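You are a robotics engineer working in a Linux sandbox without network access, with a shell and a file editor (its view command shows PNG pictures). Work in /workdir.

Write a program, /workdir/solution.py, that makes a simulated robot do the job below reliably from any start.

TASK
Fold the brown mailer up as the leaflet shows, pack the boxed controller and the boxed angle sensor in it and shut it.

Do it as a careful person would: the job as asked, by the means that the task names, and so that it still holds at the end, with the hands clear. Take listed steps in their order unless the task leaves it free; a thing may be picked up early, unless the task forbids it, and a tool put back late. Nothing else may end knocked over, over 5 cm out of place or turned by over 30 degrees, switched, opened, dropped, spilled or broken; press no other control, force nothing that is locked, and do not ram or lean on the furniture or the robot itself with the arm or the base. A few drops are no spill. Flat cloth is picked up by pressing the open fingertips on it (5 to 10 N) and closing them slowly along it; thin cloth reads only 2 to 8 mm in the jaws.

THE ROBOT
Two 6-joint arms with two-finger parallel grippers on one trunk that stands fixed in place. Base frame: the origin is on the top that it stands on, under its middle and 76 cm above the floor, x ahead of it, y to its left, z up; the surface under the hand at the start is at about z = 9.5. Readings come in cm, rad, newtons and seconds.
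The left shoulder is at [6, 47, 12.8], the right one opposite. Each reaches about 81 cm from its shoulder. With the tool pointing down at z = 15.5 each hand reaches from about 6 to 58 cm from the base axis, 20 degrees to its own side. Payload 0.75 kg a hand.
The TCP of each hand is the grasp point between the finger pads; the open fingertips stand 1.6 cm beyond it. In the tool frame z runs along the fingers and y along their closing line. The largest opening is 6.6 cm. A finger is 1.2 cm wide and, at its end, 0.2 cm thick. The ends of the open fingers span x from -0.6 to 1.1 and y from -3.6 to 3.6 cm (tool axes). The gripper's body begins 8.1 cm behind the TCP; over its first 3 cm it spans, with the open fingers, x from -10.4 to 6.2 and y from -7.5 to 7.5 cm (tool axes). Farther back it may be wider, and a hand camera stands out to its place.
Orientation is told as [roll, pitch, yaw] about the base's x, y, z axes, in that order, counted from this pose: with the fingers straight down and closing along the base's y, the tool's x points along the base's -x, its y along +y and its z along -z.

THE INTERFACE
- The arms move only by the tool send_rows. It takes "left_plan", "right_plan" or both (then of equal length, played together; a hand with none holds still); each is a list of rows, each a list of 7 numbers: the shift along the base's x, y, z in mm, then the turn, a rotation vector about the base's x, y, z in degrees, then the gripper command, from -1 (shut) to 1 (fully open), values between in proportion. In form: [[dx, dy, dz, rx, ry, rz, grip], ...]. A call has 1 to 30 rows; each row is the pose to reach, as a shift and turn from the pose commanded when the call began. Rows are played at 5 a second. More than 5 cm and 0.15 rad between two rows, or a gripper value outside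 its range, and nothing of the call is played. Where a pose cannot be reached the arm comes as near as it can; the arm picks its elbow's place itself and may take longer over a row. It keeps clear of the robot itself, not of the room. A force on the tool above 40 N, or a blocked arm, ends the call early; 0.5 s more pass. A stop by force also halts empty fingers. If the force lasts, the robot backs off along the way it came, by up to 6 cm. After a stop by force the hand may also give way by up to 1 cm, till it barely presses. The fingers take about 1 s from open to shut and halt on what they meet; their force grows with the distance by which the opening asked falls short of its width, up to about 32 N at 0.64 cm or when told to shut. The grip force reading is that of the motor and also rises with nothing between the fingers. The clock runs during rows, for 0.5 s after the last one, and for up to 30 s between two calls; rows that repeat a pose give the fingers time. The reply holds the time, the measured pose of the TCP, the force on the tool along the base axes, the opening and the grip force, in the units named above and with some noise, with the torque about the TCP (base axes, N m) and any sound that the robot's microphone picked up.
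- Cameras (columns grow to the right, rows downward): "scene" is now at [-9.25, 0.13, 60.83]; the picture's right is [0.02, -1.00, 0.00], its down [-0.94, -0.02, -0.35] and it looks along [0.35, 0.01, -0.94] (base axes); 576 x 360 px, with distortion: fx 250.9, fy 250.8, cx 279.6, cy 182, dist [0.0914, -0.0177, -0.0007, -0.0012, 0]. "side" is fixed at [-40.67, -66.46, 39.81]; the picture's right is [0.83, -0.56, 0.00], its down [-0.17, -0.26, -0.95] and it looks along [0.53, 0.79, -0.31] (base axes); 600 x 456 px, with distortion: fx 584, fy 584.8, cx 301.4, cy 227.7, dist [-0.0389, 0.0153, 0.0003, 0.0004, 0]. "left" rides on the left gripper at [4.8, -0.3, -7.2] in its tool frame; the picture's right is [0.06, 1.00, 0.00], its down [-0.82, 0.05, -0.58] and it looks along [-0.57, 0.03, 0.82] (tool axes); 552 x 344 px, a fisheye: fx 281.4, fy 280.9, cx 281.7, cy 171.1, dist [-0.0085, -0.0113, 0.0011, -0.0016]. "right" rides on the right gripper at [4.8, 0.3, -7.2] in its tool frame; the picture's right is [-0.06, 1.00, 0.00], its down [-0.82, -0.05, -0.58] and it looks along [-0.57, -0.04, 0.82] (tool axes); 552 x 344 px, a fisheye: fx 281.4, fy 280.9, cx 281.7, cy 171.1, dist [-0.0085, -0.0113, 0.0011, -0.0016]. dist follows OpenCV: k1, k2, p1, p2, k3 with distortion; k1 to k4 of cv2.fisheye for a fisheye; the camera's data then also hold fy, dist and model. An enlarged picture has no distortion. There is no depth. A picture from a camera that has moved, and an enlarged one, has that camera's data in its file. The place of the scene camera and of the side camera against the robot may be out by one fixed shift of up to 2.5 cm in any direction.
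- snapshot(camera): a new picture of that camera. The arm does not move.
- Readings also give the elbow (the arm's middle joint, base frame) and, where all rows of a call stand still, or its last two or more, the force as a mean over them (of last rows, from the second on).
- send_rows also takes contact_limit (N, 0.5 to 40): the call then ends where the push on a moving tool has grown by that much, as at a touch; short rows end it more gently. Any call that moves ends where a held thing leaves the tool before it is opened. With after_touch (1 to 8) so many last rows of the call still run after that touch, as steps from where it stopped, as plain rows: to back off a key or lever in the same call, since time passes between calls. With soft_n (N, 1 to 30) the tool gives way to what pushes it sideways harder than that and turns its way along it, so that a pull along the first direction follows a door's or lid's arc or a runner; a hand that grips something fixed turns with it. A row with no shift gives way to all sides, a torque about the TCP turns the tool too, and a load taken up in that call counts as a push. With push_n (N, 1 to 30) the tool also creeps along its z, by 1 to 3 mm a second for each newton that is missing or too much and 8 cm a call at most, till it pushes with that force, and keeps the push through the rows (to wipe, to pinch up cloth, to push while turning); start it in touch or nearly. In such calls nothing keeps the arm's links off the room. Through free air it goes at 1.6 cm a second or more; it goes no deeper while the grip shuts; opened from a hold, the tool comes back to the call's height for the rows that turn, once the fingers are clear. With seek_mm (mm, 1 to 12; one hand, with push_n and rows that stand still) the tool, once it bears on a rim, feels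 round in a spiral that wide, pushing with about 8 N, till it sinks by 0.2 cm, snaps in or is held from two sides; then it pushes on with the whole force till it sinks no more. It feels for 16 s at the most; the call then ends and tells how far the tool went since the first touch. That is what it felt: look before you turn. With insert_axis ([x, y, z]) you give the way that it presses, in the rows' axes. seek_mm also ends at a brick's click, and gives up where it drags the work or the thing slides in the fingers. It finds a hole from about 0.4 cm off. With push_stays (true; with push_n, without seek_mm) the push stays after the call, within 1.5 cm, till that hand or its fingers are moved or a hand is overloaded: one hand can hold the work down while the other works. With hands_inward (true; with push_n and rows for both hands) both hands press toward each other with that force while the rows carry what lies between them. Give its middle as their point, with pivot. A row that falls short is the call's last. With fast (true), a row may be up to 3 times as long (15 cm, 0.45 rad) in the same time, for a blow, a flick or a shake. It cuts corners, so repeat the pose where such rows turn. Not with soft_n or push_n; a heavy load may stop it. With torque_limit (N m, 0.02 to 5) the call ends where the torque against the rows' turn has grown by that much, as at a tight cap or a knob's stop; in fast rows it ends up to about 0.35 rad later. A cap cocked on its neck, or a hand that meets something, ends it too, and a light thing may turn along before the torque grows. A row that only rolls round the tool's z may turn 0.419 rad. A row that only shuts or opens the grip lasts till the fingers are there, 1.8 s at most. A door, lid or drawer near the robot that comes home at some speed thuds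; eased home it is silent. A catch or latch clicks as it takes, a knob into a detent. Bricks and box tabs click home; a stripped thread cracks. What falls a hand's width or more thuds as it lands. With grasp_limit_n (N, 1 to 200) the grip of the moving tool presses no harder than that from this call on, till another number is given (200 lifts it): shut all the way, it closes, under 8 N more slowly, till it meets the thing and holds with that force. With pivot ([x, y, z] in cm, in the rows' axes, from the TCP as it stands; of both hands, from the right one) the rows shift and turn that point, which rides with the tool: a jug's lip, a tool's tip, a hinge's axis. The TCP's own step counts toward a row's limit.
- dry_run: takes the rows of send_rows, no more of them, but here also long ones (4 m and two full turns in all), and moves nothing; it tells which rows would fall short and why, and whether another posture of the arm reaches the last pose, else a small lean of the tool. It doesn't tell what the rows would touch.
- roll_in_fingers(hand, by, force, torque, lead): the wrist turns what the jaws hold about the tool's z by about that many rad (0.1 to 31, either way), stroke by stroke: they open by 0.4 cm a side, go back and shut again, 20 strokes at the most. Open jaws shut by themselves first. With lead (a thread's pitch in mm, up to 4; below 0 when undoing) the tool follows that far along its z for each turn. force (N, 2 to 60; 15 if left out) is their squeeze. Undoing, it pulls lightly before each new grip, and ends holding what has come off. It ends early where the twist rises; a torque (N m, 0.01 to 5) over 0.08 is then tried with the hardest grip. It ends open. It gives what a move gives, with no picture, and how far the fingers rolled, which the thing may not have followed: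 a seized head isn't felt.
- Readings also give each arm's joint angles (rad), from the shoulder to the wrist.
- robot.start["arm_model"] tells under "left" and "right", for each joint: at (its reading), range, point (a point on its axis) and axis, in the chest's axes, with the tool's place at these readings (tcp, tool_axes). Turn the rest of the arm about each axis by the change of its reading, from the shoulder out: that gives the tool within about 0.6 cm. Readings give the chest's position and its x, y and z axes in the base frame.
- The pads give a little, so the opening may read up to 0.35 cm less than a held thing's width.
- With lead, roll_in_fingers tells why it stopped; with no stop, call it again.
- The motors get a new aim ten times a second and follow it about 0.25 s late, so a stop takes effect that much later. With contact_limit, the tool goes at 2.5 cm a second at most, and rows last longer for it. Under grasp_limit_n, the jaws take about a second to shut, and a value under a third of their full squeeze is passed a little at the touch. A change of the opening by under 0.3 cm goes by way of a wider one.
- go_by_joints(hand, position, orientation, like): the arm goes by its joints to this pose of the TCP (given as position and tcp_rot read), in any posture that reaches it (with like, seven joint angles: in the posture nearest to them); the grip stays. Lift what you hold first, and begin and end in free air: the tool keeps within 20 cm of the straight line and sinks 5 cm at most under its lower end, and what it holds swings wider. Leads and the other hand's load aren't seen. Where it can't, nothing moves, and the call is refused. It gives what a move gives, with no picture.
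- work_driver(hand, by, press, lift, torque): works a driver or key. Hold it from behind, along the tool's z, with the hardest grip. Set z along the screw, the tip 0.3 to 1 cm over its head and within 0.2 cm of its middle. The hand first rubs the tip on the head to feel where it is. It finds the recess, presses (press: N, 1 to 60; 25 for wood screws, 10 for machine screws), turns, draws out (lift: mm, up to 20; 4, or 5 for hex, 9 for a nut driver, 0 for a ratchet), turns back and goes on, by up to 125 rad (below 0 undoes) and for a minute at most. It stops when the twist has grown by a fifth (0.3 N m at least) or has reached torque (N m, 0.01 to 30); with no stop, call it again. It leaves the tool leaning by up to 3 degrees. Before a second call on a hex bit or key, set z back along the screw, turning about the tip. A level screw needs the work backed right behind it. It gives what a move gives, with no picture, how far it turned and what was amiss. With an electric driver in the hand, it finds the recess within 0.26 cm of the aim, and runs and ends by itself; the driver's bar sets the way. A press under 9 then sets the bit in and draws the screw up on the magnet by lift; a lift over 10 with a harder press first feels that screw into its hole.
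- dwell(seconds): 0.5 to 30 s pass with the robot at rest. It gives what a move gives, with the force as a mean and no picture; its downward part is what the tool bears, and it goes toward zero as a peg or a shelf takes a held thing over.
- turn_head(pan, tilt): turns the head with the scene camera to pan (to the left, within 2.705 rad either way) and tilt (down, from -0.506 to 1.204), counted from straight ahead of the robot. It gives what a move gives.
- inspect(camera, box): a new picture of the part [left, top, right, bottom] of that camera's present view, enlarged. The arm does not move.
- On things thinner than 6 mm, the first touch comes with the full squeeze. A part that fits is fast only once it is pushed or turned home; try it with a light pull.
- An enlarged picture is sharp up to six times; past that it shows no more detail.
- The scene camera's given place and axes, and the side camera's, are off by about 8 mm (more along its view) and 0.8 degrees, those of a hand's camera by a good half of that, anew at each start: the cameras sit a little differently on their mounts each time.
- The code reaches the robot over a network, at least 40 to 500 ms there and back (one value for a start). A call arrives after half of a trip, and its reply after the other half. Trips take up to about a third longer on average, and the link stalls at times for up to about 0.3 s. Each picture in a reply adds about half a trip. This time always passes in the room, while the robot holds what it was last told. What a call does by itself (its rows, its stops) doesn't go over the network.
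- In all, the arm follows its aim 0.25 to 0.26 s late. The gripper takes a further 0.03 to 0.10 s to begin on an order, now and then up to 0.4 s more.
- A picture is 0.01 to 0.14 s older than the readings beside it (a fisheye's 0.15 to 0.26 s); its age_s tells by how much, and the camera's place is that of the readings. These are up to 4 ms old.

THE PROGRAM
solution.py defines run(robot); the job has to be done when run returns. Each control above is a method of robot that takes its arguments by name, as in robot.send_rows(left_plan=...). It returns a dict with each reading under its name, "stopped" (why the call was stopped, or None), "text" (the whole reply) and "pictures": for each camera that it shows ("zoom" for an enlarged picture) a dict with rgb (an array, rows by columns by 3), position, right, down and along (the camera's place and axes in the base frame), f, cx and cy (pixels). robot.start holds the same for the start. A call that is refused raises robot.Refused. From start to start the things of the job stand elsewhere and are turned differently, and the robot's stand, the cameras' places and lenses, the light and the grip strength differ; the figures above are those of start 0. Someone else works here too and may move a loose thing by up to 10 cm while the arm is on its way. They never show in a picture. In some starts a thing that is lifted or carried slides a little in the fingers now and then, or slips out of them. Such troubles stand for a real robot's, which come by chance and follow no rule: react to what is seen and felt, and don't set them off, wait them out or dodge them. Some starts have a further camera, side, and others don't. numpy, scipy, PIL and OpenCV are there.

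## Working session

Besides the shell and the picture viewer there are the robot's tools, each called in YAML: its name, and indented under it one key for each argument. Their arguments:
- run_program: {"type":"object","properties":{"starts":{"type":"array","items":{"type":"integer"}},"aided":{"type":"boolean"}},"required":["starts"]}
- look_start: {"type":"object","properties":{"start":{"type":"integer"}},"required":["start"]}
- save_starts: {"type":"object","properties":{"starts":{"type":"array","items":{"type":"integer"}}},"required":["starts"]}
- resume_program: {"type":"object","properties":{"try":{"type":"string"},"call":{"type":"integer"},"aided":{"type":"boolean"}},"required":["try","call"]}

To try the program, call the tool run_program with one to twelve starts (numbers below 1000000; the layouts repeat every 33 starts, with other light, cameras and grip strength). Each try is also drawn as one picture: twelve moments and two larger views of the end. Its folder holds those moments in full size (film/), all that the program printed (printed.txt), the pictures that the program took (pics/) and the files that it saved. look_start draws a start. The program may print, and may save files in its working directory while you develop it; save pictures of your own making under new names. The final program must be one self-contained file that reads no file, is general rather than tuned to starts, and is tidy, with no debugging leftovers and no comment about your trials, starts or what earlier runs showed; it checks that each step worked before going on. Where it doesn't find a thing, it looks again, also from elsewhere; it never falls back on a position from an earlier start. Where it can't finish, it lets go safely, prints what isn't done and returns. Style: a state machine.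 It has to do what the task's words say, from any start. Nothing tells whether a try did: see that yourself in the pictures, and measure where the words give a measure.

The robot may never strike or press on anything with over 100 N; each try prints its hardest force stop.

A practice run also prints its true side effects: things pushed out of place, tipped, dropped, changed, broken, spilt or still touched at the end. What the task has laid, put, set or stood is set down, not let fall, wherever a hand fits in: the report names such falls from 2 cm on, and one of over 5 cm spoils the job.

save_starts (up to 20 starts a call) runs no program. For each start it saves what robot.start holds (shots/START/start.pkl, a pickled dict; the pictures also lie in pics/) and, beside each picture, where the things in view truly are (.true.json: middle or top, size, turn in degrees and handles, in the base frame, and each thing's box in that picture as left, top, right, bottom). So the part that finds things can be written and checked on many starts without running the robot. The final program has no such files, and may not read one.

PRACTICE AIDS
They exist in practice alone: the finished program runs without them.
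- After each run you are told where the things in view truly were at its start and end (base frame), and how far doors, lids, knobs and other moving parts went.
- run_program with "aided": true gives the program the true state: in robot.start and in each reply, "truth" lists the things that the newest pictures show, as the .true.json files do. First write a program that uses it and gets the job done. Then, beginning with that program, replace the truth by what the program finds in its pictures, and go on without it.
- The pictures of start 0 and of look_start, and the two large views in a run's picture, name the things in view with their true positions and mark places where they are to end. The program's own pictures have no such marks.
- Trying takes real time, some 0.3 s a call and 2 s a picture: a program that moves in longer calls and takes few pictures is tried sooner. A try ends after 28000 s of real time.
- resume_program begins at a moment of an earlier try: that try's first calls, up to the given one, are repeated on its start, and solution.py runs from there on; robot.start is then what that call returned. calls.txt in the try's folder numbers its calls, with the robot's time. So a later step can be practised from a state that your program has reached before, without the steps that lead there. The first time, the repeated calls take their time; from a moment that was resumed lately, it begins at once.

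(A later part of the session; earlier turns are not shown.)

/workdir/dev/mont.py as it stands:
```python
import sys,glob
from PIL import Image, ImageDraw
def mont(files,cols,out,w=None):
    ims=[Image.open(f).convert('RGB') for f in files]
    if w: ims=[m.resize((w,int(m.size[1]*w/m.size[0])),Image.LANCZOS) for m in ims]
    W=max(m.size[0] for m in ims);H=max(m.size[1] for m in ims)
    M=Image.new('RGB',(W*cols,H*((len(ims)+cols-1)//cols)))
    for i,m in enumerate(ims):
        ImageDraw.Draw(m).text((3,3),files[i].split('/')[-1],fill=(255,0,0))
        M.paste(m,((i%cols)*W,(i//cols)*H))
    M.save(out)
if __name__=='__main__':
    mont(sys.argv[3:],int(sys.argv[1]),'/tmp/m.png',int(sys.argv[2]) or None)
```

View /tmp/m.png

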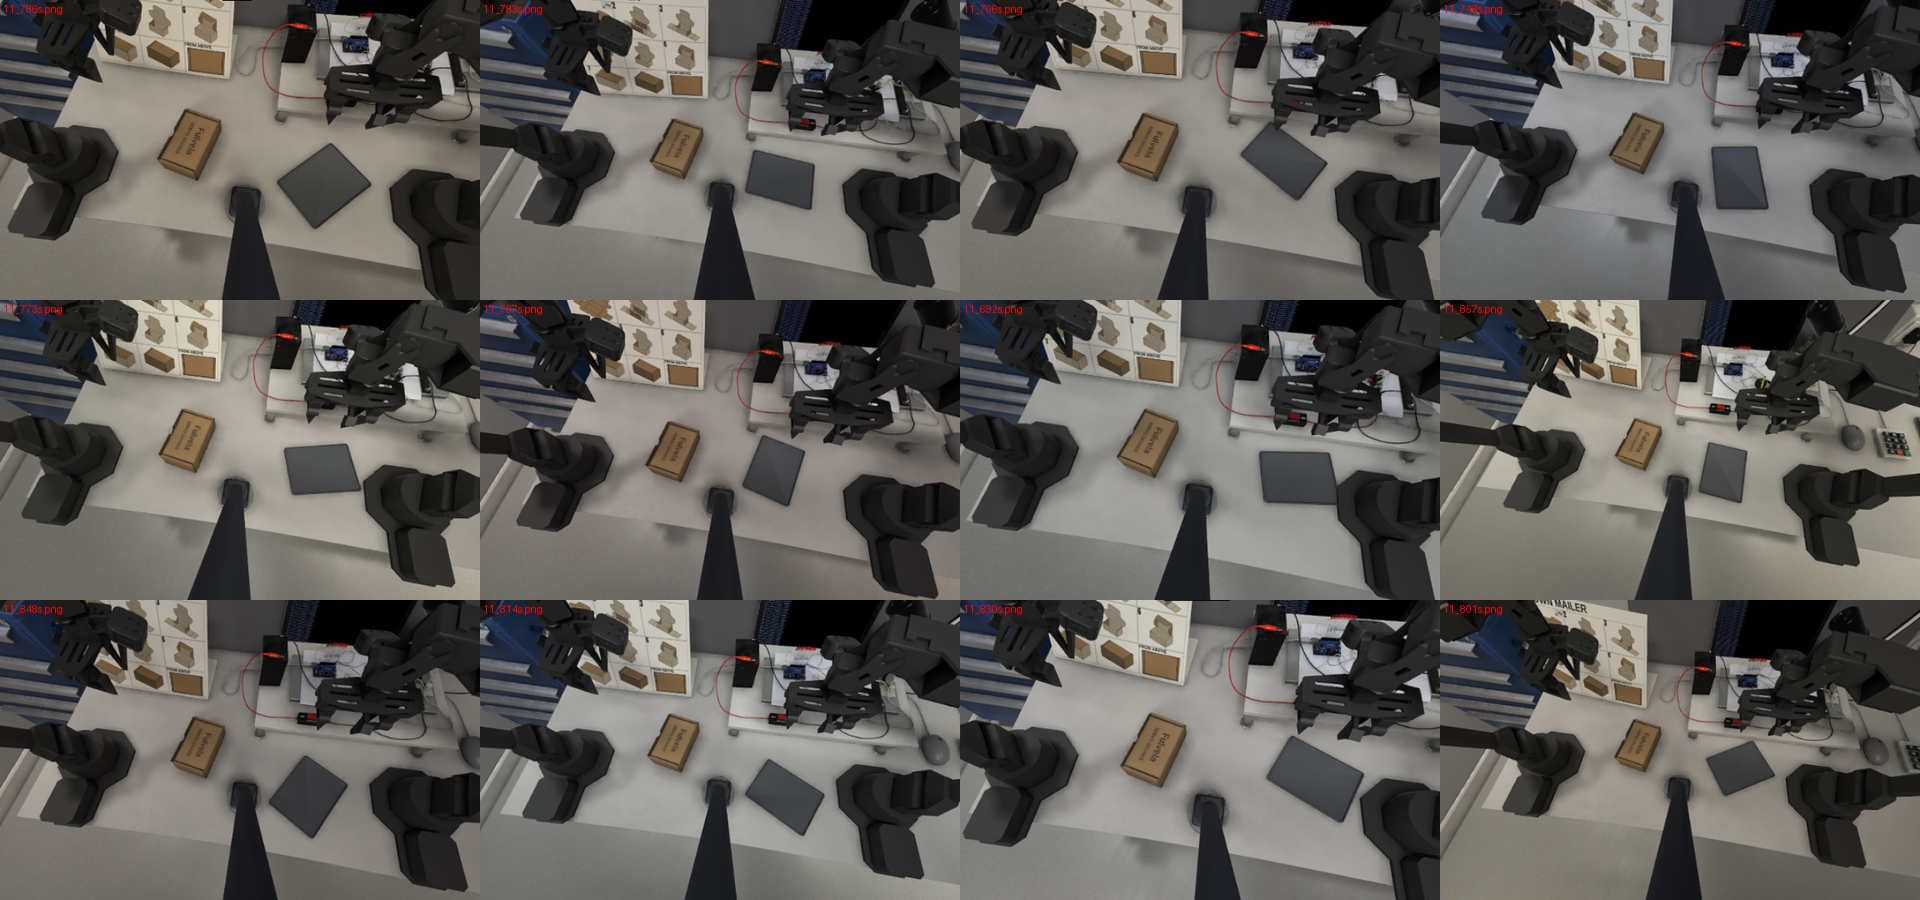

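```bash
cd /workdir; head -5 runs/112_start240/calls.txt | cut -c1-250; for s in $(seq 235 246); do echo "== $s clicks: $(grep -c -i click runs/112_start$s/calls.txt) thud: $(grep -c -i thud runs/112_start$s/calls.txt)"; grep -n -i "stopped" runs/112_start$s/calls.txt | cut -c1-220; done; ls runs/112_start242/pics | grep -v json | tr '\n' ' '; cat src/f_pack.py
```

```text
1 0.8 s go_by_joints
2 1.7 s go_by_joints
3 3.0 s send_rows
4 5.6 s send_rows
5 6.9 s turn_head
== 235 clicks: 0 thud: 0
== 236 clicks: 0 thud: 0
== 237 clicks: 0 thud: 0
== 238 clicks: 0 thud: 0
== 239 clicks: 0 thud: 0
== 240 clicks: 0 thud: 0
== 241 clicks: 0 thud: 0
== 242 clicks: 0 thud: 0
== 243 clicks: 0 thud: 0
== 244 clicks: 0 thud: 0
== 245 clicks: 0 thud: 0
== 246 clicks: 0 thud: 0
000_left.png 000_right.png 000_scene.png 000_side.png 007_scene.png 008_zoom.png 010_left.png 013_left.png 015_left.png 018_left.png 023_right.png 026_right.png 029_right.png 033_zoom.png 034_scene.png 037_zoom.png 046_zoom.png 050_zoom.png 056_zoom.png 068_zoom.png 074_zoom.png 082_zoom.png 097_zoom.png 100_zoom.png 111_zoom.png 115_zoom.png 121_zoom.png 129_left.png 130_zoom.png 136_left.png 137_zoom.png 151_left.png 152_zoom.png 156_zoom.png 185_zoom.png 188_zoom.png 199_zoom.png 202_zoom.png 208_zoom.png 216_left.png 217_zoom.png 222_left.png 223_zoom.png 229_left.png 230_zoom.png 231_scene.png 232_zoom.png 245_left.png 246_zoom.png 265_zoom.png 268_zoom.png 278_zoom.png 279_scene.png 283_right.png 292_zoom.png 293_right.png 301_zoom.png 302_zoom.png 306_zoom.png 314_zoom.png 315_zoom.png 316_scene.png 320_right.png 334_zoom.png 337_zoom.png 338_zoom.png 339_scene.png 343_right.png 352_zoom.png 353_right.png 361_zoom.png 362_zoom.png 363_zoom.png 366_zoom.png 371_zoom.png 381_right.png 382_zoom.png 383_scene.png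 384_zoom.png 390_zoom.png 400_right.png 401_zoom.png 406_zoom.png 412_zoom.png 415_zoom.png 424_zoom.png 437_right.png 438_zoom.png 453_right.png 454_zoom.png     # ---- packing

    def turn_to_pack(self):
        """Brings the open mailer to where the right hand can reach into it."""
        self.bring(('tuck flap', 0, -1), (12, 17, 152), (12, 17, 20), PACKING, lift=0.4)
        return 'place' if self.load else 'take_stock'

    def take_stock(self):
        """Sees that what was packed lies inside, and that the first parcel is clear of the second one's berth."""
        if len(self.unpacked) == len(PARCELS):
            return 'pick'
        self.park('right')
        self.look()
        packed = {name: self.find_inside(name) for name in PARCELS if name not in self.unpacked}
        self.unpacked = [name for name in PARCELS
                         if name not in packed or (not packed[name] and self.find_outside(name))]
        if not self.unpacked:
            return 'hold_tuck'
        first = packed.get('controller')
        in_the_way = first and ((first.corners - self.mailer.origin) @ self.mailer.axes[:, 0]).min() < -0.5
        return 'make_room' if in_the_way and self.may_try('spread', 2) else 'pick'

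    def find_inside(self, name):
        """A parcel as the head sees it on the floor of the mailer, or None."""
        view = self.eyes.close(np.array([self.mailer.at(u, v) for u in (-9, 9) for v in (-6, 6)]))
        parcel = find_parcel(name, view, self.mailer.at(0, 0, CARD / 2), 5, self.mailer)
        return parcel if parcel and self.mailer.encloses(parcel.top) else None

    def find_outside(self, name):
        """A parcel as the head sees it on the table: on the right, or else beside the mailer."""
        view = self.eyes.wide()
        parcel = (find_parcel(name, view, vec(6, -16, TRAY), 19)
                  or find_parcel(name, view, vec(10, 10, 0), 13, self.mailer))
        return parcel if parcel and not self.mailer.encloses(parcel.top) else None

    def relay(self, goal):
        """Takes the right hand to a pose by way of the open space between post and shelf, where it does its turning."""
        def at_hub(pose):
            swivel = heading(HUB - SHOULDER['right']) - heading(pose.tip - SHOULDER['right'])
            return Pose(HUB, turn(swivel * Z) @ pose.axes, goal.opening)

        for pose in (at_hub(self.hands['right'].aim), at_hub(goal), goal):
            self.hands.travel(right=pose)

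    def grasp(self, parcel, bulk, lean=0):
        """The pose that holds a parcel by its long sides, with the hand's bulk toward the end nearer to `bulk`."""
        end = parcel.axes[:, 0] * np.sign(parcel.axes[:, 0] @ bulk)
        tip = parcel.top + (parcel.size[0] / 2 - 2.6) * end - 0.95 * Z
        pose = Pose(tip, tool_axes(slant(heading(-end), 4), end), OPEN)
        overlap = (pose.tip + FINGER_RIM @ pose.axes.T)[:, 0].max() - (SHELF[1] - 0.8)
        return pose.turned(turn((np.clip(7 * overlap, 0, 11) * -np.sign(end[1]) or lean) * end), tip)

    def room(self, parcel, pose):
        """How far the right hand keeps from things on the shelf, the post, its own base and its roll's limit."""
        joints = self.hands['right'].joints_for(pose)
        if joints is None:
            return -np.inf
        rim, shelf = (pose.tip + HAND_RIM @ pose.axes.T)[:, :2], np.clip(parcel.corners[:, 0].max() + 4, *SHELF)
        return min(shelf + 2 - rim[:, 0].max(),
                   np.linalg.norm(rim, axis=1).min() - 3.8,
                   np.linalg.norm(rim - SHOULDER['right'][:2], axis=1).min() - 6.5,
                   40 * (JOINT_HIGH[5] - 0.04 - abs(joints[5])))

    def hover(self, parcel):
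        """Looks at a parcel from close above; gives it as seen there, and the roomiest grasp that the arm can reach."""
        ways = [(sign * parcel.axes[:, 0], lean) for sign in (1, -1) for lean in (0, 7, -7, 12, -12)]
        rooms = [2.5 * np.tanh(self.room(parcel, self.grasp(parcel, *way)) / 2.5) - abs(way[1]) / 3.5 for way in ways]
        SAY('  room', np.array(rooms))
        side = seen = None
        for bulk, lean in (ways[i] for i in np.argsort(rooms)[::-1]):
            grip = self.grasp(parcel, bulk, lean)
            if self.room(parcel, grip) < -1.5:
                continue
            if side is None or side @ bulk < 0:
                side = bulk
                self.relay(grip.shifted(-4 * bulk).at_height(12.5 if parcel.top[0] > 12 else 9))
                seen = find_parcel(parcel.name, self.eyes.from_hand('right'), parcel.top * [1, 1, 0] + TRAY * Z, 4)
                if not seen or np.linalg.norm(seen.top - parcel.top) > 2.5:
                    raise Failed(f'the boxed {parcel.name} is not where it was')
            grip = self.grasp(seen, bulk, lean)
            if self.hands.reaches('right', grip.shifted(-0.2 * Z)):
                return seen, grip
        raise Failed(f'the boxed {parcel.name} lies where the hand cannot get at it')

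    def seek(self, name):
        """Looks for a parcel from the hand, in several places over the right of the table."""
        for x, y, bulk in ((14, -14, 150), (14, -26, 180), (12, -22, 0), (13, -8, 60)):
            self.relay(Pose(vec(x, y, 14), tool_axes(-Z, level(bulk)), OPEN))
            parcel = find_parcel(name, self.eyes.from_hand('right'), vec(x, y, TRAY) + 8 * level(bulk), 14)
            if parcel:
                return parcel
        raise Failed(f'the boxed {name} is not to be found')

    def pick(self):
        """Finds the next parcel, grips it and lifts it."""
        name, arm = self.unpacked[0], self.hands['right']
        parcel = self.find_outside(name)
        if not parcel and self.find_inside(name):
            self.unpacked.remove(name)
            return 'take_stock'
        seen, grip = self.hover(parcel or self.seek(name))
        self.hands.move(hold=1, right=[grip.back(9), grip.back(2.4)])
        self.hands.move(speed=0.6, free=False, hold=2, right=grip)
        SHOW('down', 'right')
        if arm.pose.tip[2] > grip.tip[2] + 0.6:
            raise Failed(f'the fingers came down on the boxed {name}')
        self.hands.move(free=False, hold=2, right=[grip.opened(seen.size[1] - 0.2), grip.opened(seen.size[1] - 1)])
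        SHOW('gripped', 'right')
        self.load = Parcel(name, (seen.top - arm.pose.tip) @ arm.pose.axes * [1, 0, 1], arm.pose.axes.T @ seen.axes)
        self.check_load()
        self.hands.holder, self.source = 'right', grip
        self.hands.move(speed=1.5, free=False, right=arm.aim.back(9))
        return 'place'

    def has_load(self):
        return abs(self.hands['right'].width - self.load.size[1] + 0.1) < 0.45

    def check_load(self):
        if not self.has_load():
            raise Failed(f'the right hand has not got the boxed {self.load.name}')

    def loaded(self, pose):
        """The parcel in the right hand, with that hand at this pose."""
        return Parcel(self.load.name, pose.tip + pose.axes @ self.load.top, pose.axes @ self.load.axes)

    def weigh_up_load(self):
        """Sees how the parcel now sits between the fingers."""
        self.check_load()
        pose, view = self.hands['right'].pose, self.eyes.from_hand('right')
        found = self.loaded(pose)
        seatings = [found.moved(depth * Z).moved(rotation_vector=tilt * Y)
                    for depth in (-0.8, -0.4, 0, 0.4) for tilt in range(-24, 25, 6)]
        score, found = best_match(seatings, view, (2, 0.1), 0.1)
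        SAY('  load', round(float(score), 2), (found.top - self.loaded(pose).top) @ found.axes, turn_vector(self.loaded(pose).axes.T @ found.axes))
        if score > 0.3:
            self.load = Parcel(found.name, (found.top - pose.tip) @ pose.axes, pose.axes.T @ found.axes)

    def inside(self, u, v, w, opening):
        """The right hand in the mailer, its jaws closing across it, leaning so as to clear both lid and front wall."""
        lean = np.interp(v, (-2, 0.5), (3, 17))
        axes = tool_axes(slant(self.mailer.yaw + 90, lean), self.mailer.along(0, -1))
        return Pose(self.mailer.at(u, v, w), axes, opening)

    def set_down(self, pose):
        """Lowers the parcel till it bears, with the hand at about this pose, and lets go of it."""
        arm = self.hands['right']
        pose = pose.opened(arm.aim.opening)
        lowering = [pose.shifted(height * Z) for height in (5, 1, 0.5, 0, -0.5)]
        self.hands.move(speed=0.8, free=False, hold=1, right=lowering)
        SHOW('set down', 'right')
        self.check_load()
        if arm.pose.tip[2] > pose.tip[2] + 1.2:
            raise Failed(f'the boxed {self.load.name} came down on something')
        free = pose.at_height(arm.pose.tip[2]).opened(self.load.size[1] + 0.45)
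        self.load = self.hands.holder = None
        self.hands.move(free=False, hold=2, right=[free.opened(pose.opening), free])
        clear = self.within_reach('right', free.shifted(8.5 * Z))
        self.hands.move(speed=1.5, free=False, right=[free.shifted(2 * Z), clear])

    def place(self):
        """Carries the held parcel to its berth in the mailer and sets it down."""
        name, arm = self.load.name, self.hands['right']
        u, squeeze = BERTHS[name], arm.aim.opening

        def down():
            pose = self.inside(u, -1, 1.15, squeeze)
            middle = (self.loaded(pose).corners.mean(0) - self.mailer.origin) @ self.mailer.axes
            return self.inside(u, np.clip(-0.7 - middle[1], -2, 0.8), 1.15, squeeze)

        self.relay(self.within_reach('right', down().shifted(9.5 * Z)))
        self.look()
        self.weigh_up_load()
        self.hands.move(hold=1, right=self.within_reach('right', down().shifted(8.5 * Z)))
        self.set_down(down())
        self.unpacked.remove(name)
        return 'take_stock'

    def make_room(self):
        """Spreads the fingers between the first parcel and the far side wall, which shoves that parcel aside."""
        def low(opening):
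            return self.inside(-2.7, 0.9, 1.0, opening)

        self.relay(self.within_reach('right', low(0.2).shifted(8 * Z)))
        self.look()
        self.hands.move(hold=1, right=self.within_reach('right', low(0.2).shifted(7 * Z)))
        self.hands.move(speed=1, free=False, right=low(0.2))
        self.hands.move(free=False, hold=1, right=[low(opening) for opening in np.linspace(0.7, 4.2, 8)])
        SHOW('spread', 'right')
        self.hands.move(speed=1.5, free=False, right=[low(3.3), self.within_reach('right', low(3.3).shifted(9 * Z))])
        return 'take_stock'
```

View /workdir/runs/112_start240/film.png

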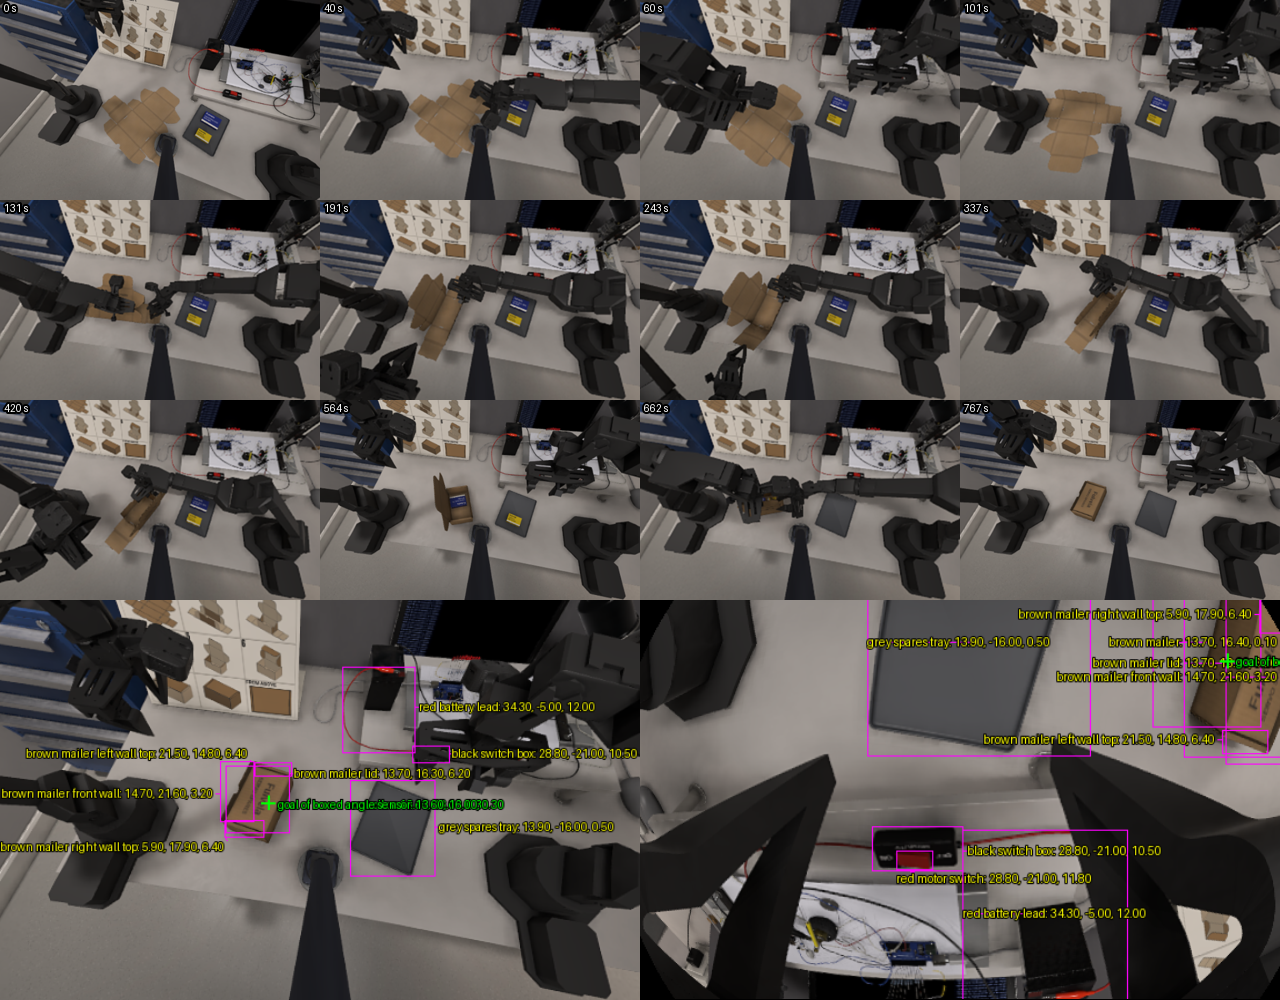

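```bash
cd /workdir; for s in 235 245; do echo == $s; ls runs/112_start$s/pics | grep -v json | grep -E "scene|right" | tr '\n' ' '; echo; done
```

```text
== 235
000_right.png 000_scene.png 007_scene.png 023_right.png 025_right.png 028_right.png 033_scene.png 285_scene.png 289_right.png 306_scene.png 310_right.png 320_right.png 342_scene.png 346_right.png 356_right.png 384_right.png 401_right.png 438_right.png 452_right.png 
== 245
000_right.png 000_scene.png 007_scene.png 023_right.png 026_right.png 028_right.png 034_scene.png 268_scene.png 272_right.png 283_right.png 305_scene.png 309_right.png 329_scene.png 333_right.png 343_right.png 371_right.png 388_right.png 425_right.png 439_right.png 
```

```bash
cd /workdir; P=runs/112_start; python3 dev/mont.py 4 480 ${P}235/pics/285_scene.png ${P}235/pics/289_right.png ${P}235/pics/306_scene.png ${P}235/pics/310_right.png ${P}242/pics/316_scene.png ${P}242/pics/320_right.png ${P}242/pics/339_scene.png ${P}242/pics/343_right.png ${P}245/pics/305_scene.png ${P}245/pics/309_right.png ${P}245/pics/329_scene.png ${P}245/pics/333_right.png
```

```text
(no output)
```

View /tmp/m.png

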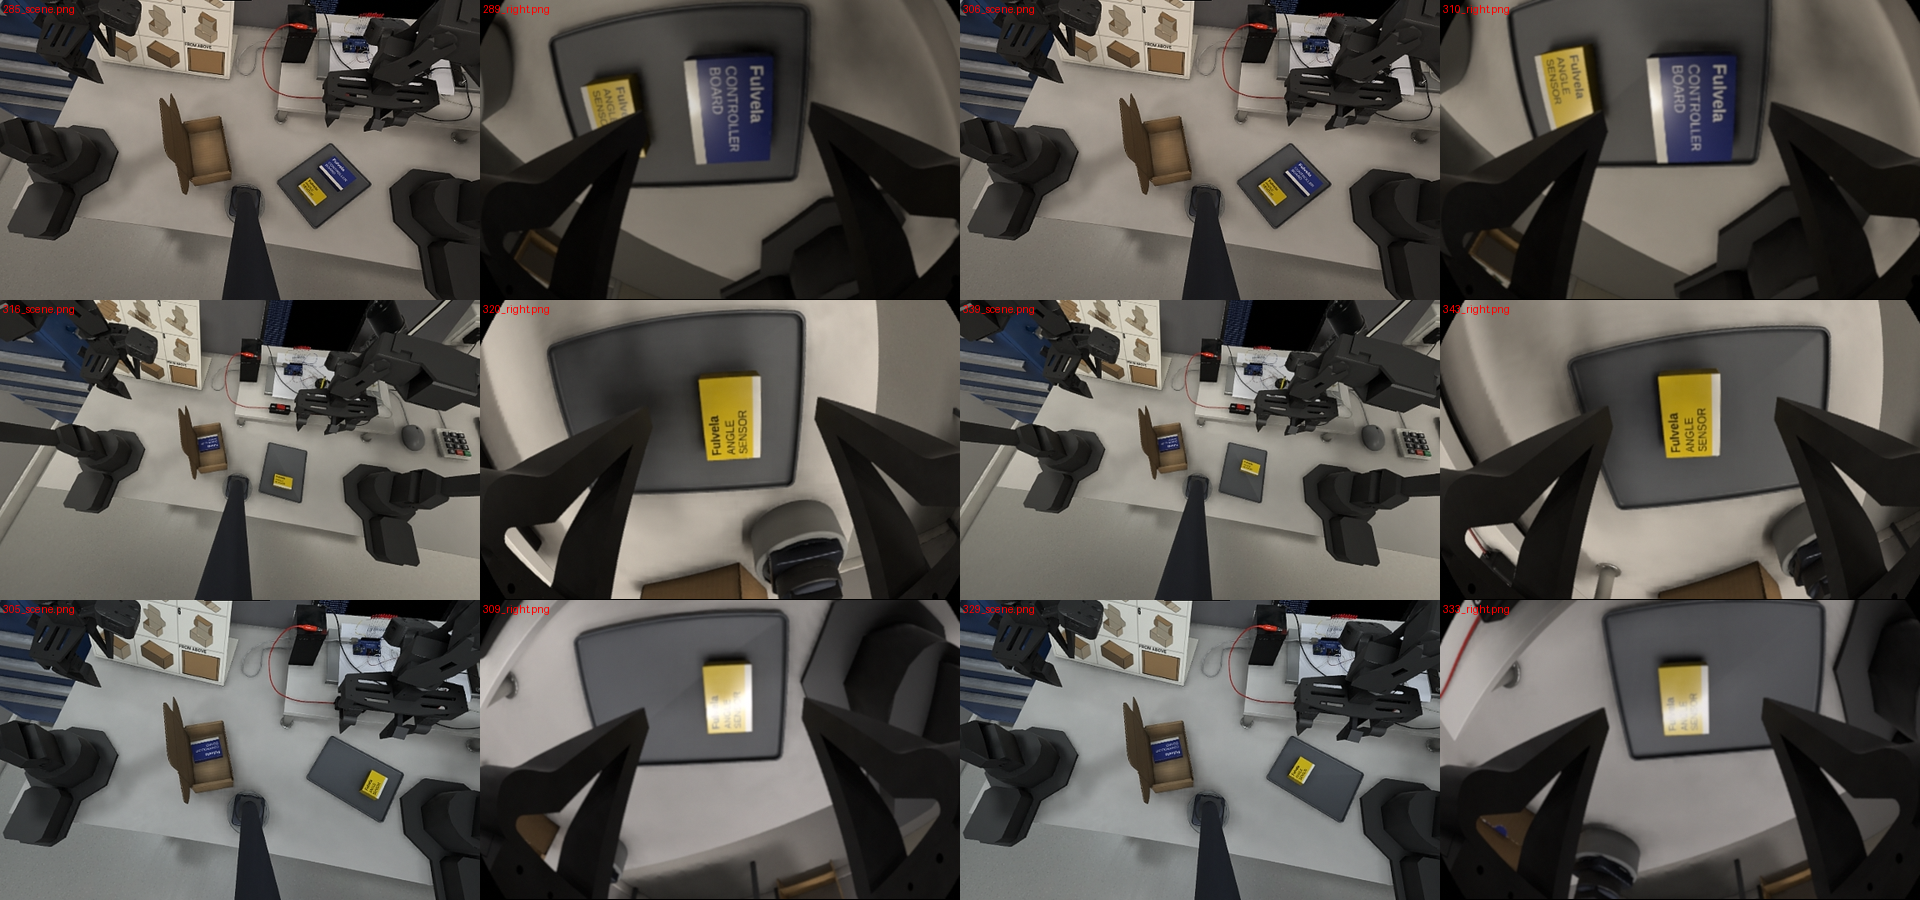

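run_program:
  starts: [247,248,249,250,251,252,253,254,255,256,257,258]

```text
start 247: the program ran to its end; ended at 702 s after 388 calls; force stops 0; side effects: none; picture: runs/113_start247/film.png
truly, at the start (base frame, cm): brown mailer middle [9.5, 17.4, 0.1], turned -93.0 degrees; boxed controller middle [17.2, -18.3, 1.4], turned -99.0 degrees; brown mailer inside top [9.9, 17.4, 0.3], turned -93.0 degrees; boxed angle sensor middle [8.6, -16.9, 1.4], turned -99.0 degrees; red crocodile clip middle [40.9, -7.8, 20.3], turned -85.0 degrees; red battery lead middle [34.3, -5.0, 12.0]; lead battery middle [44.3, -8.1, 14.9], turned -85.0 degrees; mailer leaflet middle [49.9, 31.1, 13.3], turned -88.0 degrees; red motor switch middle [28.8, -21.0, 11.8], turned to 12.0 degrees (shut -12.0, open 12.0); grey usb cable middle [49.0, -1.1, 4.1]; black battery lead middle [40.1, -22.7, 13.5]; black switch box middle [28.8, -21.0, 10.5], turned -90.0 degrees; grey usb plug middle [47.6, -19.5, 11.7], turned 75.0 degrees; brown mailer right lid wing middle [24.9, 7.1, 0.1], turned to 0.0 degrees (shut 90.0, open 0.0); blue controller board middle [46.9, -24.5, 14.4], turned 57.0 degrees; brown mailer left lid wing middle [25.8, 26.2, 0.1], turned to 0.0 degrees (shut 90.0, open 0.0)
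truly, at the end (base frame, cm): brown mailer middle [13.3, 15.6, 0.1], turned 167.0 degrees; boxed controller middle [10.3, 15.7, 1.3], turned 81.0 degrees; brown mailer inside top [13.2, 15.2, 0.3], turned 167.0 degrees; boxed angle sensor middle [16.2, 14.5, 1.2], turned -104.0 degrees; red motor switch middle [28.8, -21.0, 11.8], turned to 12.0 degrees (shut -12.0, open 12.0); black switch box middle [28.8, -21.0, 10.5], turned -90.0 degrees; grey spares tray middle [13.0, -17.6, 0.5], turned -99.0 degrees; brown mailer front wall middle [14.5, 20.7, 3.2], turned to 84.0 degrees (shut 90.0, open 0.0); brown mailer tuck flap middle [14.4, 20.1, 3.2], turned to 87.7 degrees (shut 90.0, open 0.0); brown mailer lid middle [13.3, 15.6, 6.2], turned to 91.7 degrees (shut 90.0, open 0.0); brown mailer left wall top middle [21.1, 13.8, 6.4], turned to 91.1 degrees (shut 90.0, open 0.0); red battery lead middle [34.3, -5.0, 12.0]; brown mailer left front ear middle [21.7, 16.8, 3.3], turned to 89.4 degrees (shut 90.0, open 0.0); brown mailer right wall top middle [5.6, 17.4, 6.4], turned to 93.0 degrees (shut 90.0, open 0.0); red supply lead middle [30.0, -35.0, 10.1]; brown mailer left lid wing middle [20.2, 13.8, 3.9], turned to 93.2 degrees (shut 90.0, open 0.0)
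truly, parts that move: red motor switch turns from -12 (shut) to 12 (open) degrees: 12 at the start, 12 to 12 on the way, 12 at the end; brown mailer right lid wing turns from 90 (shut) to 0 (open) degrees: 0 at the start, 0 to 172 on the way, 91.5 at the end; brown mailer left lid wing turns from 90 (shut) to 0 (open) degrees: 0 at the start, 0 to 172 on the way, 93.2 at the end; brown mailer right back ear turns from 90 (shut) to 0 (open) degrees: 0 at the start, -48.1 to 162.1 on the way, 89.4 at the end; brown mailer left back ear turns from 90 (shut) to 0 (open) degrees: 0 at the start, -48.1 to 155.6 on the way, 89.4 at the end; brown mailer left wall top turns from 90 (shut) to 0 (open) degrees: -0 at the start, -0.5 to 94.8 on the way, 91.1 at the end; brown mailer left outer wall turns from 90 (shut) to 0 (open) degrees: -0 at the start, -0.1 to 91.3 on the way, 89.6 at the end; brown mailer left inner wall turns from 90 (shut) to 0 (open) degrees: -0 at the start, -0 to 109.5 on the way, 88.2 at the end

start 248: the program ran to its end; ended at 695 s after 382 calls; force stops 0; side effects: none; picture: runs/113_start248/film.png
truly, at the start (base frame, cm): brown mailer middle [15.8, 29.0, 0.1], turned -46.0 degrees; boxed controller middle [14.2, -20.7, 1.4], turned -61.0 degrees; brown mailer inside top [16.1, 29.2, 0.3], turned -46.0 degrees; boxed angle sensor middle [6.5, -24.8, 1.4], turned -61.0 degrees; red battery lead middle [34.3, -5.0, 12.0]; red crocodile clip middle [40.9, -7.8, 20.3], turned -85.0 degrees; lead battery middle [44.3, -8.1, 14.9], turned -85.0 degrees; red motor switch middle [28.8, -21.0, 11.8], turned to 12.0 degrees (shut -12.0, open 12.0); black switch box middle [28.8, -21.0, 10.5], turned -90.0 degrees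; brown mailer right inner wall middle [28.3, 15.9, 0.1], turned to -0.0 degrees (shut 90.0, open 0.0); grey usb cable middle [49.0, -1.1, 4.1]; brown mailer lid middle [27.3, 39.9, 0.1], turned to -0.0 degrees (shut 90.0, open 0.0); black battery lead middle [40.1, -22.7, 13.5]; mailer leaflet middle [48.5, 31.3, 13.3], turned -88.0 degrees; brown mailer right lid wing middle [33.9, 33.1, 0.1], turned to 0.0 degrees (shut 90.0, open 0.0); brown mailer right wall top middle [26.0, 18.3, 0.1], turned to -0.0 degrees (shut 90.0, open 0.0)
truly, at the end (base frame, cm): brown mailer middle [13.7, 16.3, 0.1], turned 167.0 degrees; boxed controller middle [10.5, 16.3, 1.3], turned -100.0 degrees; brown mailer inside top [13.6, 15.9, 0.3], turned 167.0 degrees; boxed angle sensor middle [16.5, 15.2, 1.2], turned -103.0 degrees; red motor switch middle [28.8, -21.0, 11.8], turned to 12.0 degrees (shut -12.0, open 12.0); black switch box middle [28.8, -21.0, 10.5], turned -90.0 degrees; grey spares tray middle [10.5, -22.7, 0.5], turned -61.0 degrees; brown mailer front wall middle [14.8, 21.2, 3.2], turned to 86.3 degrees (shut 90.0, open 0.0); brown mailer lid middle [13.7, 16.3, 6.2], turned to 91.4 degrees (shut 90.0, open 0.0); brown mailer tuck flap middle [14.7, 20.8, 3.2], turned to 88.1 degrees (shut 90.0, open 0.0); brown mailer left wall top middle [21.4, 14.5, 6.4], turned to 90.6 degrees (shut 90.0, open 0.0); red battery lead middle [34.3, -5.0, 12.0]; brown mailer left front ear middle [22.1, 17.4, 3.2], turned to 89.4 degrees (shut 90.0, open 0.0); brown mailer right wall top middle [5.9, 18.1, 6.4], turned to 93.1 degrees (shut 90.0, open 0.0); brown mailer left lid wing middle [20.6, 14.6, 3.9], turned to 91.2 degrees (shut 90.0, open 0.0); brown mailer right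 front ear middle [6.6, 20.9, 3.2], turned to 89.4 degrees (shut 90.0, open 0.0)
truly, parts that move: red motor switch turns from -12 (shut) to 12 (open) degrees: 12 at the start, 12 to 12 on the way, 12 at the end; brown mailer right inner wall turns from 90 (shut) to 0 (open) degrees: -0 at the start, -1.6 to 109.3 on the way, 86.2 at the end; brown mailer lid turns from 90 (shut) to 0 (open) degrees: -0 at the start, -2.2 to 91.4 on the way, 91.4 at the end; brown mailer right lid wing turns from 90 (shut) to 0 (open) degrees: 0 at the start, 0 to 172 on the way, 93.4 at the end; brown mailer right wall top turns from 90 (shut) to 0 (open) degrees: -0 at the start, -2.1 to 95.1 on the way, 93.1 at the end; brown mailer right front ear turns from 90 (shut) to 0 (open) degrees: -0 at the start, -1.4 to 161.7 on the way, 89.4 at the end; brown mailer back wall turns from 90 (shut) to 0 (open) degrees: -0 at the start, -0 to 157.9 on the way, 91.2 at the end; brown mailer left back ear turns from 90 (shut) to 0 (open) degrees: 0 at the start, -50.7 to 158.4 on the way, 89.4 at the end

start 249: the program ran to its end; ended at 750 s after 382 calls; force stops 0; side effects: none; picture: runs/113_start249/film.png
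truly, at the start (base frame, cm): brown mailer middle [10.4, 21.0, 0.1], turned -68.0 degrees; boxed controller middle [8.6, -22.5, 1.4], turned -96.0 degrees; brown mailer inside top [10.8, 21.2, 0.3], turned -68.0 degrees; boxed angle sensor middle [-0.1, -21.6, 1.4], turned -96.0 degrees; red battery lead middle [34.3, -5.0, 12.0]; red crocodile clip middle [40.9, -7.8, 20.3], turned -85.0 degrees; lead battery middle [44.3, -8.1, 14.9], turned -85.0 degrees; mailer leaflet middle [50.0, 33.1, 13.3], turned -90.0 degrees; brown mailer right inner wall middle [17.2, 4.3, 0.1], turned to -0.0 degrees (shut 90.0, open 0.0); red motor switch middle [28.8, -21.0, 11.8], turned to 12.0 degrees (shut -12.0, open 12.0); black switch box middle [28.8, -21.0, 10.5], turned -90.0 degrees; brown mailer right wall top middle [15.9, 7.3, 0.1], turned to -0.0 degrees (shut 90.0, open 0.0); brown mailer right back ear middle [21.4, 14.7, 0.1], turned to 0.0 degrees (shut 90.0, open 0.0); grey usb cable middle [49.0, -1.1, 4.1]; brown mailer right lid wing middle [28.7, 18.1, 0.1], turned to 0.0 degrees (shut 90.0, open 0.0); brown mailer tuck flap middle [32.1, 29.8, 0.1], turned to -0.0 degrees (shut 90.0, open 0.0)
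truly, at the end (base frame, cm): brown mailer middle [14.2, 15.4, 0.1], turned 166.0 degrees; boxed controller middle [10.9, 15.6, 1.3], turned -100.0 degrees; brown mailer inside top [14.1, 15.0, 0.3], turned 166.0 degrees; boxed angle sensor middle [17.1, 14.3, 1.2], turned 77.0 degrees; red motor switch middle [28.8, -21.0, 11.8], turned to 12.0 degrees (shut -12.0, open 12.0); black switch box middle [28.8, -21.0, 10.5], turned -90.0 degrees; brown mailer front wall middle [15.5, 20.5, 3.2], turned to 83.5 degrees (shut 90.0, open 0.0); brown mailer tuck flap middle [15.3, 20.0, 3.2], turned to 88.1 degrees (shut 90.0, open 0.0); brown mailer lid middle [14.2, 15.4, 6.2], turned to 91.4 degrees (shut 90.0, open 0.0); red battery lead middle [34.3, -5.0, 12.0]; brown mailer left wall top middle [21.9, 13.5, 6.4], turned to 91.7 degrees (shut 90.0, open 0.0); grey spares tray middle [4.4, -22.1, 0.5], turned -96.0 degrees; brown mailer left front ear middle [22.7, 16.5, 3.3], turned to 89.4 degrees (shut 90.0, open 0.0); brown mailer right wall top middle [6.5, 17.3, 6.4], turned to 89.5 degrees (shut 90.0, open 0.0); brown mailer right front ear middle [7.2, 20.3, 3.3], turned to 89.4 degrees (shut 90.0, open 0.0); red supply lead middle [30.0, -35.0, 10.1]
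truly, parts that move: brown mailer right inner wall turns from 90 (shut) to 0 (open) degrees: -0 at the start, -0.2 to 110.2 on the way, 89.8 at the end; red motor switch turns from -12 (shut) to 12 (open) degrees: 12 at the start, 12 to 12 on the way, 12 at the end; brown mailer right wall top turns from 90 (shut) to 0 (open) degrees: -0 at the start, -0.4 to 98.9 on the way, 89.5 at the end; brown mailer right back ear turns from 90 (shut) to 0 (open) degrees: 0 at the start, -52.9 to 165.9 on the way, 89.4 at the end; brown mailer right lid wing turns from 90 (shut) to 0 (open) degrees: 0 at the start, 0 to 172 on the way, 92 at the end; brown mailer tuck flap turns from 90 (shut) to 0 (open) degrees: -0 at the start, -3.7 to 104 on the way, 88.1 at the end; brown mailer right outer wall turns from 90 (shut) to 0 (open) degrees: -0 at the start, -2.2 to 90.4 on the way, 89.6 at the end; brown mailer right front ear turns from 90 (shut) to 0 (open) degrees: -0 at the start, -0.2 to 162.2 on the way, 89.4 at the end

start 250: the program ran to its end; ended at 682 s after 375 calls; force stops 0; side effects: none; picture: runs/113_start250/film.png
truly, at the start (base frame, cm): brown mailer middle [0.9, 15.8, 0.1], turned -67.0 degrees; boxed controller middle [2.6, -15.7, 1.4], turned -12.0 degrees; brown mailer inside top [1.3, 16.0, 0.3], turned -67.0 degrees; boxed angle sensor middle [0.8, -24.2, 1.4], turned -12.0 degrees; black test lead middle [26.9, -39.3, 11.1]; white sensor cable middle [31.1, -44.7, 11.2]; black crocodile clip middle [31.7, -34.5, 12.6], turned -90.0 degrees; white motor wire middle [38.4, -41.7, 12.9]; black crocodile clip middle [34.6, -32.1, 13.3], turned -90.0 degrees; yellow motor wire middle [38.8, -42.4, 12.4]; wire-frame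 motor driver middle [37.6, -36.3, 11.4], turned -90.0 degrees; yellow pointer middle [33.7, -29.0, 14.1], turned to 97.0 degrees (shut 0.0, open 140.0); black sensor wire middle [41.6, -46.9, 15.7]; motor rig middle [40.3, -31.4, 20.3], turned -90.0 degrees; red supply lead middle [25.0, -30.0, 10.1]; tyre dial middle [34.0, -28.7, 11.9], turned -90.0 degrees
truly, at the end (base frame, cm): brown mailer middle [13.3, 14.6, 0.1], turned 167.0 degrees; boxed controller middle [10.4, 14.7, 1.3], turned 80.0 degrees; brown mailer inside top [13.2, 14.2, 0.3], turned 167.0 degrees; boxed angle sensor middle [16.2, 13.3, 1.2], turned -102.0 degrees; red motor switch middle [23.8, -16.0, 11.8], turned to 12.0 degrees (shut -12.0, open 12.0); black switch box middle [23.8, -16.0, 10.5], turned -90.0 degrees; red supply lead middle [25.0, -30.0, 10.1]; black battery lead middle [35.1, -17.7, 13.5]; loose-ended white wire middle [35.4, -22.4, 12.0]; yellow pointer middle [33.7, -29.0, 14.1], turned to 97.0 degrees (shut 0.0, open 140.0); brown mailer front wall middle [14.5, 19.7, 3.2], turned to 82.9 degrees (shut 90.0, open 0.0); red battery lead middle [29.3, 0.0, 12.0]; brown mailer tuck flap middle [14.3, 19.1, 3.2], turned to 88.1 degrees (shut 90.0, open 0.0); brown mailer lid middle [13.3, 14.6, 6.2], turned to 91.4 degrees (shut 90.0, open 0.0); red crocodile clip middle [35.9, -2.8, 20.3], turned -85.0 degrees; brown mailer left wall top middle [21.1, 12.8, 6.4], turned to 89.6 degrees (shut 90.0, open 0.0)
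truly, parts that move: yellow pointer turns from 0 (shut) to 140 (open) degrees: 97 at the start, 97 to 97 on the way, 97 at the end; red motor switch turns from -12 (shut) to 12 (open) degrees: 12 at the start, 12 to 12 on the way, 12 at the end; brown mailer tuck flap turns from 90 (shut) to 0 (open) degrees: -0 at the start, -3.4 to 107.7 on the way, 88.1 at the end; brown mailer left lid wing turns from 90 (shut) to 0 (open) degrees: 0 at the start, 0 to 172 on the way, 92.7 at the end; brown mailer left back ear turns from 90 (shut) to 0 (open) degrees: 0 at the start, -42.4 to 155.4 on the way, 89.4 at the end; brown mailer back wall turns from 90 (shut) to 0 (open) degrees: -0 at the start, -0 to 155.9 on the way, 91.2 at the end; brown mailer left outer wall turns from 90 (shut) to 0 (open) degrees: -0 at the start, -0 to 91.5 on the way, 89.6 at the end; brown mailer lid turns from 90 (shut) to 0 (open) degrees: -0 at the start, -1.9 to 91.5 on the way, 91.4 at the end

start 251: the program ran to its end; ended at 779 s after 371 calls; force stops 0; side effects: none; picture: runs/113_start251/film.png
truly, at the start (base frame, cm): brown mailer middle [6.0, 22.7, 0.1], turned -51.0 degrees; boxed controller middle [16.5, -8.5, 1.4], turned 11.0 degrees; brown mailer inside top [6.4, 23.0, 0.3], turned -51.0 degrees; boxed angle sensor middle [18.2, -17.0, 1.4], turned 11.0 degrees; red battery lead middle [34.3, 5.0, 12.0]; red crocodile clip middle [40.9, 2.2, 20.3], turned -85.0 degrees; red motor switch middle [28.8, -11.0, 11.8], turned to 12.0 degrees (shut -12.0, open 12.0); black switch box middle [28.8, -11.0, 10.5], turned -90.0 degrees; lead battery middle [44.3, 1.9, 14.9], turned -85.0 degrees; black battery lead middle [40.1, -12.7,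 13.5]; mailer leaflet middle [50.6, 41.8, 13.3], turned -91.0 degrees; grey usb plug middle [47.6, -9.4, 11.7], turned 75.0 degrees; loose-ended white wire middle [40.4, -17.4, 12.0]; thin red wire middle [42.2, -17.9, 11.8]; blue controller board middle [46.9, -14.5, 14.4], turned 57.0 degrees; brown mailer right inner wall middle [17.5, 8.7, 0.1], turned to -0.0 degrees (shut 90.0, open 0.0)
truly, at the end (base frame, cm): brown mailer middle [13.8, 15.9, 0.1], turned 168.0 degrees; boxed controller middle [10.5, 16.0, 1.3], turned -97.0 degrees; brown mailer inside top [13.7, 15.5, 0.3], turned 168.0 degrees; boxed angle sensor middle [16.5, 14.7, 1.2], turned -101.0 degrees; red motor switch middle [28.8, -11.0, 11.8], turned to 12.0 degrees (shut -12.0, open 12.0); black switch box middle [28.8, -11.0, 10.5], turned -90.0 degrees; red supply lead middle [30.0, -25.0, 10.1]; grey spares tray middle [17.3, -12.6, 0.5], turned 11.0 degrees; brown mailer front wall middle [14.8, 21.0, 3.2], turned to 84.6 degrees (shut 90.0, open 0.0); brown mailer lid middle [13.8, 15.9, 6.2], turned to 91.5 degrees (shut 90.0, open 0.0); brown mailer tuck flap middle [14.7, 20.5, 3.2], turned to 88.0 degrees (shut 90.0, open 0.0); brown mailer left wall top middle [21.6, 14.3, 6.4], turned to 91.2 degrees (shut 90.0, open 0.0); brown mailer left front ear middle [22.2, 17.3, 3.3], turned to 89.4 degrees (shut 90.0, open 0.0); brown mailer right wall top middle [6.0, 17.5, 6.4], turned to 94.8 degrees (shut 90.0, open 0.0); yellow pointer middle [38.7, -24.0, 14.1], turned to 97.0 degrees (shut 0.0, open 140.0); brown mailer right front ear middle [6.6, 20.5, 3.3], turned to 89.4 degrees (shut 90.0, open 0.0)
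truly, parts that move: red motor switch turns from -12 (shut) to 12 (open) degrees: 12 at the start, 12 to 12 on the way, 12 at the end; brown mailer right inner wall turns from 90 (shut) to 0 (open) degrees: -0 at the start, -1.9 to 101 on the way, 84.5 at the end; brown mailer right wall top turns from 90 (shut) to 0 (open) degrees: -0 at the start, -2.5 to 97.1 on the way, 94.8 at the end; brown mailer right outer wall turns from 90 (shut) to 0 (open) degrees: -0 at the start, -8.6 to 90.4 on the way, 89.6 at the end; brown mailer tuck flap turns from 90 (shut) to 0 (open) degrees: -0 at the start, -2.6 to 106 on the way, 88 at the end; brown mailer lid turns from 90 (shut) to 0 (open) degrees: -0 at the start, -1.6 to 91.6 on the way, 91.5 at the end; brown mailer back wall turns from 90 (shut) to 0 (open) degrees: -0 at the start, -0 to 158.4 on the way, 91.2 at the end; brown mailer right lid wing turns from 90 (shut) to 0 (open) degrees: 0 at the start, 0 to 172 on the way, 91.8 at the end

start 252: the program ran to its end; ended at 720 s after 386 calls; force stops 0; side effects: none; picture: runs/113_start252/film.png
truly, at the start (base frame, cm): brown mailer middle [12.3, 13.7, 0.1], turned -84.0 degrees; boxed controller middle [15.9, -24.1, 1.4], turned -155.0 degrees; brown mailer inside top [12.7, 13.8, 0.3], turned -84.0 degrees; boxed angle sensor middle [12.2, -16.2, 1.4], turned -155.0 degrees; red battery lead middle [34.3, -5.0, 12.0]; red motor switch middle [28.8, -21.0, 11.8], turned to 12.0 degrees (shut -12.0, open 12.0); black switch box middle [28.8, -21.0, 10.5], turned -90.0 degrees; red crocodile clip middle [40.9, -7.8, 20.3], turned -85.0 degrees; lead battery middle [44.3, -8.1, 14.9], turned -85.0 degrees; black battery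 lead middle [40.1, -22.7, 13.5]; loose-ended white wire middle [40.4, -27.4, 12.0]; grey usb plug middle [47.6, -19.5, 11.7], turned 75.0 degrees; thin red wire middle [42.2, -27.9, 11.8]; brown mailer right inner wall middle [14.3, -4.2, 0.1], turned to -0.0 degrees (shut 90.0, open 0.0); blue controller board middle [46.9, -24.5, 14.4], turned 57.0 degrees; grey spares tray middle [14.1, -20.3, 0.5], turned -155.0 degrees
truly, at the end (base frame, cm): brown mailer middle [14.0, 15.6, 0.1], turned 169.0 degrees; boxed controller middle [10.6, 15.6, 1.3], turned 82.0 degrees; brown mailer inside top [13.9, 15.3, 0.3], turned 169.0 degrees; boxed angle sensor middle [16.7, 14.4, 1.2], turned 80.0 degrees; red motor switch middle [28.8, -21.0, 11.8], turned to 12.0 degrees (shut -12.0, open 12.0); black switch box middle [28.8, -21.0, 10.5], turned -90.0 degrees; grey spares tray middle [14.1, -20.3, 0.5], turned -155.0 degrees; brown mailer front wall middle [15.0, 20.7, 3.2], turned to 84.1 degrees (shut 90.0, open 0.0); brown mailer lid middle [14.0, 15.6, 6.2], turned to 91.4 degrees (shut 90.0, open 0.0); brown mailer tuck flap middle [14.9, 20.2, 3.2], turned to 88.1 degrees (shut 90.0, open 0.0); brown mailer left wall top middle [21.7, 14.1, 6.4], turned to 92.1 degrees (shut 90.0, open 0.0); red battery lead middle [34.3, -5.0, 12.0]; brown mailer left front ear middle [22.3, 17.1, 3.3], turned to 89.4 degrees (shut 90.0, open 0.0); brown mailer right wall top middle [6.2, 17.2, 6.4], turned to 93.2 degrees (shut 90.0, open 0.0); red supply lead middle [30.0, -35.0, 10.1]; brown mailer left lid wing middle [20.9, 14.1, 3.9], turned to 93.0 degrees (shut 90.0, open 0.0)
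truly, parts that move: red motor switch turns from -12 (shut) to 12 (open) degrees: 12 at the start, 12 to 12 on the way, 12 at the end; brown mailer right inner wall turns from 90 (shut) to 0 (open) degrees: -0 at the start, -1.2 to 109.7 on the way, 86.1 at the end; brown mailer right wall top turns from 90 (shut) to 0 (open) degrees: -0 at the start, -1.5 to 95.4 on the way, 93.2 at the end; brown mailer right outer wall turns from 90 (shut) to 0 (open) degrees: -0 at the start, -6.1 to 90.4 on the way, 89.6 at the end; brown mailer right back ear turns from 90 (shut) to 0 (open) degrees: 0 at the start, -47.9 to 155.3 on the way, 89.4 at the end; brown mailer lid turns from 90 (shut) to 0 (open) degrees: -0 at the start, -1.8 to 91.5 on the way, 91.4 at the end; brown mailer left back ear turns from 90 (shut) to 0 (open) degrees: 0 at the start, -47.9 to 160.9 on the way, 89.4 at the end; brown mailer left lid wing turns from 90 (shut) to 0 (open) degrees: 0 at the start, 0 to 172 on the way, 93 at the end

start 253: the program ran to its end; ended at 723 s after 402 calls; force stops 0; side effects: none; picture: runs/113_start253/film.png
truly, at the start (base frame, cm): brown mailer middle [10.0, 15.5, 0.1], turned -84.0 degrees; boxed controller middle [12.8, -26.4, 1.4], turned -146.0 degrees; brown mailer inside top [10.4, 15.5, 0.3], turned -84.0 degrees; boxed angle sensor middle [7.9, -19.2, 1.4], turned -146.0 degrees; red crocodile clip middle [40.9, -7.8, 20.3], turned -85.0 degrees; red battery lead middle [34.3, -5.0, 12.0]; red motor switch middle [28.8, -21.0, 11.8], turned to 12.0 degrees (shut -12.0, open 12.0); black switch box middle [28.8, -21.0, 10.5], turned -90.0 degrees; black battery lead middle [40.1, -22.7, 13.5]; lead battery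 middle [44.3, -8.1, 14.9], turned -85.0 degrees; loose-ended white wire middle [40.4, -27.4, 12.0]; grey usb plug middle [47.6, -19.5, 11.7], turned 75.0 degrees; thin red wire middle [42.2, -27.9, 11.8]; yellow lamp wire middle [49.4, -21.8, 13.5]; blue controller board middle [46.9, -24.5, 14.4], turned 57.0 degrees; short white wire middle [44.5, -29.8, 12.5]
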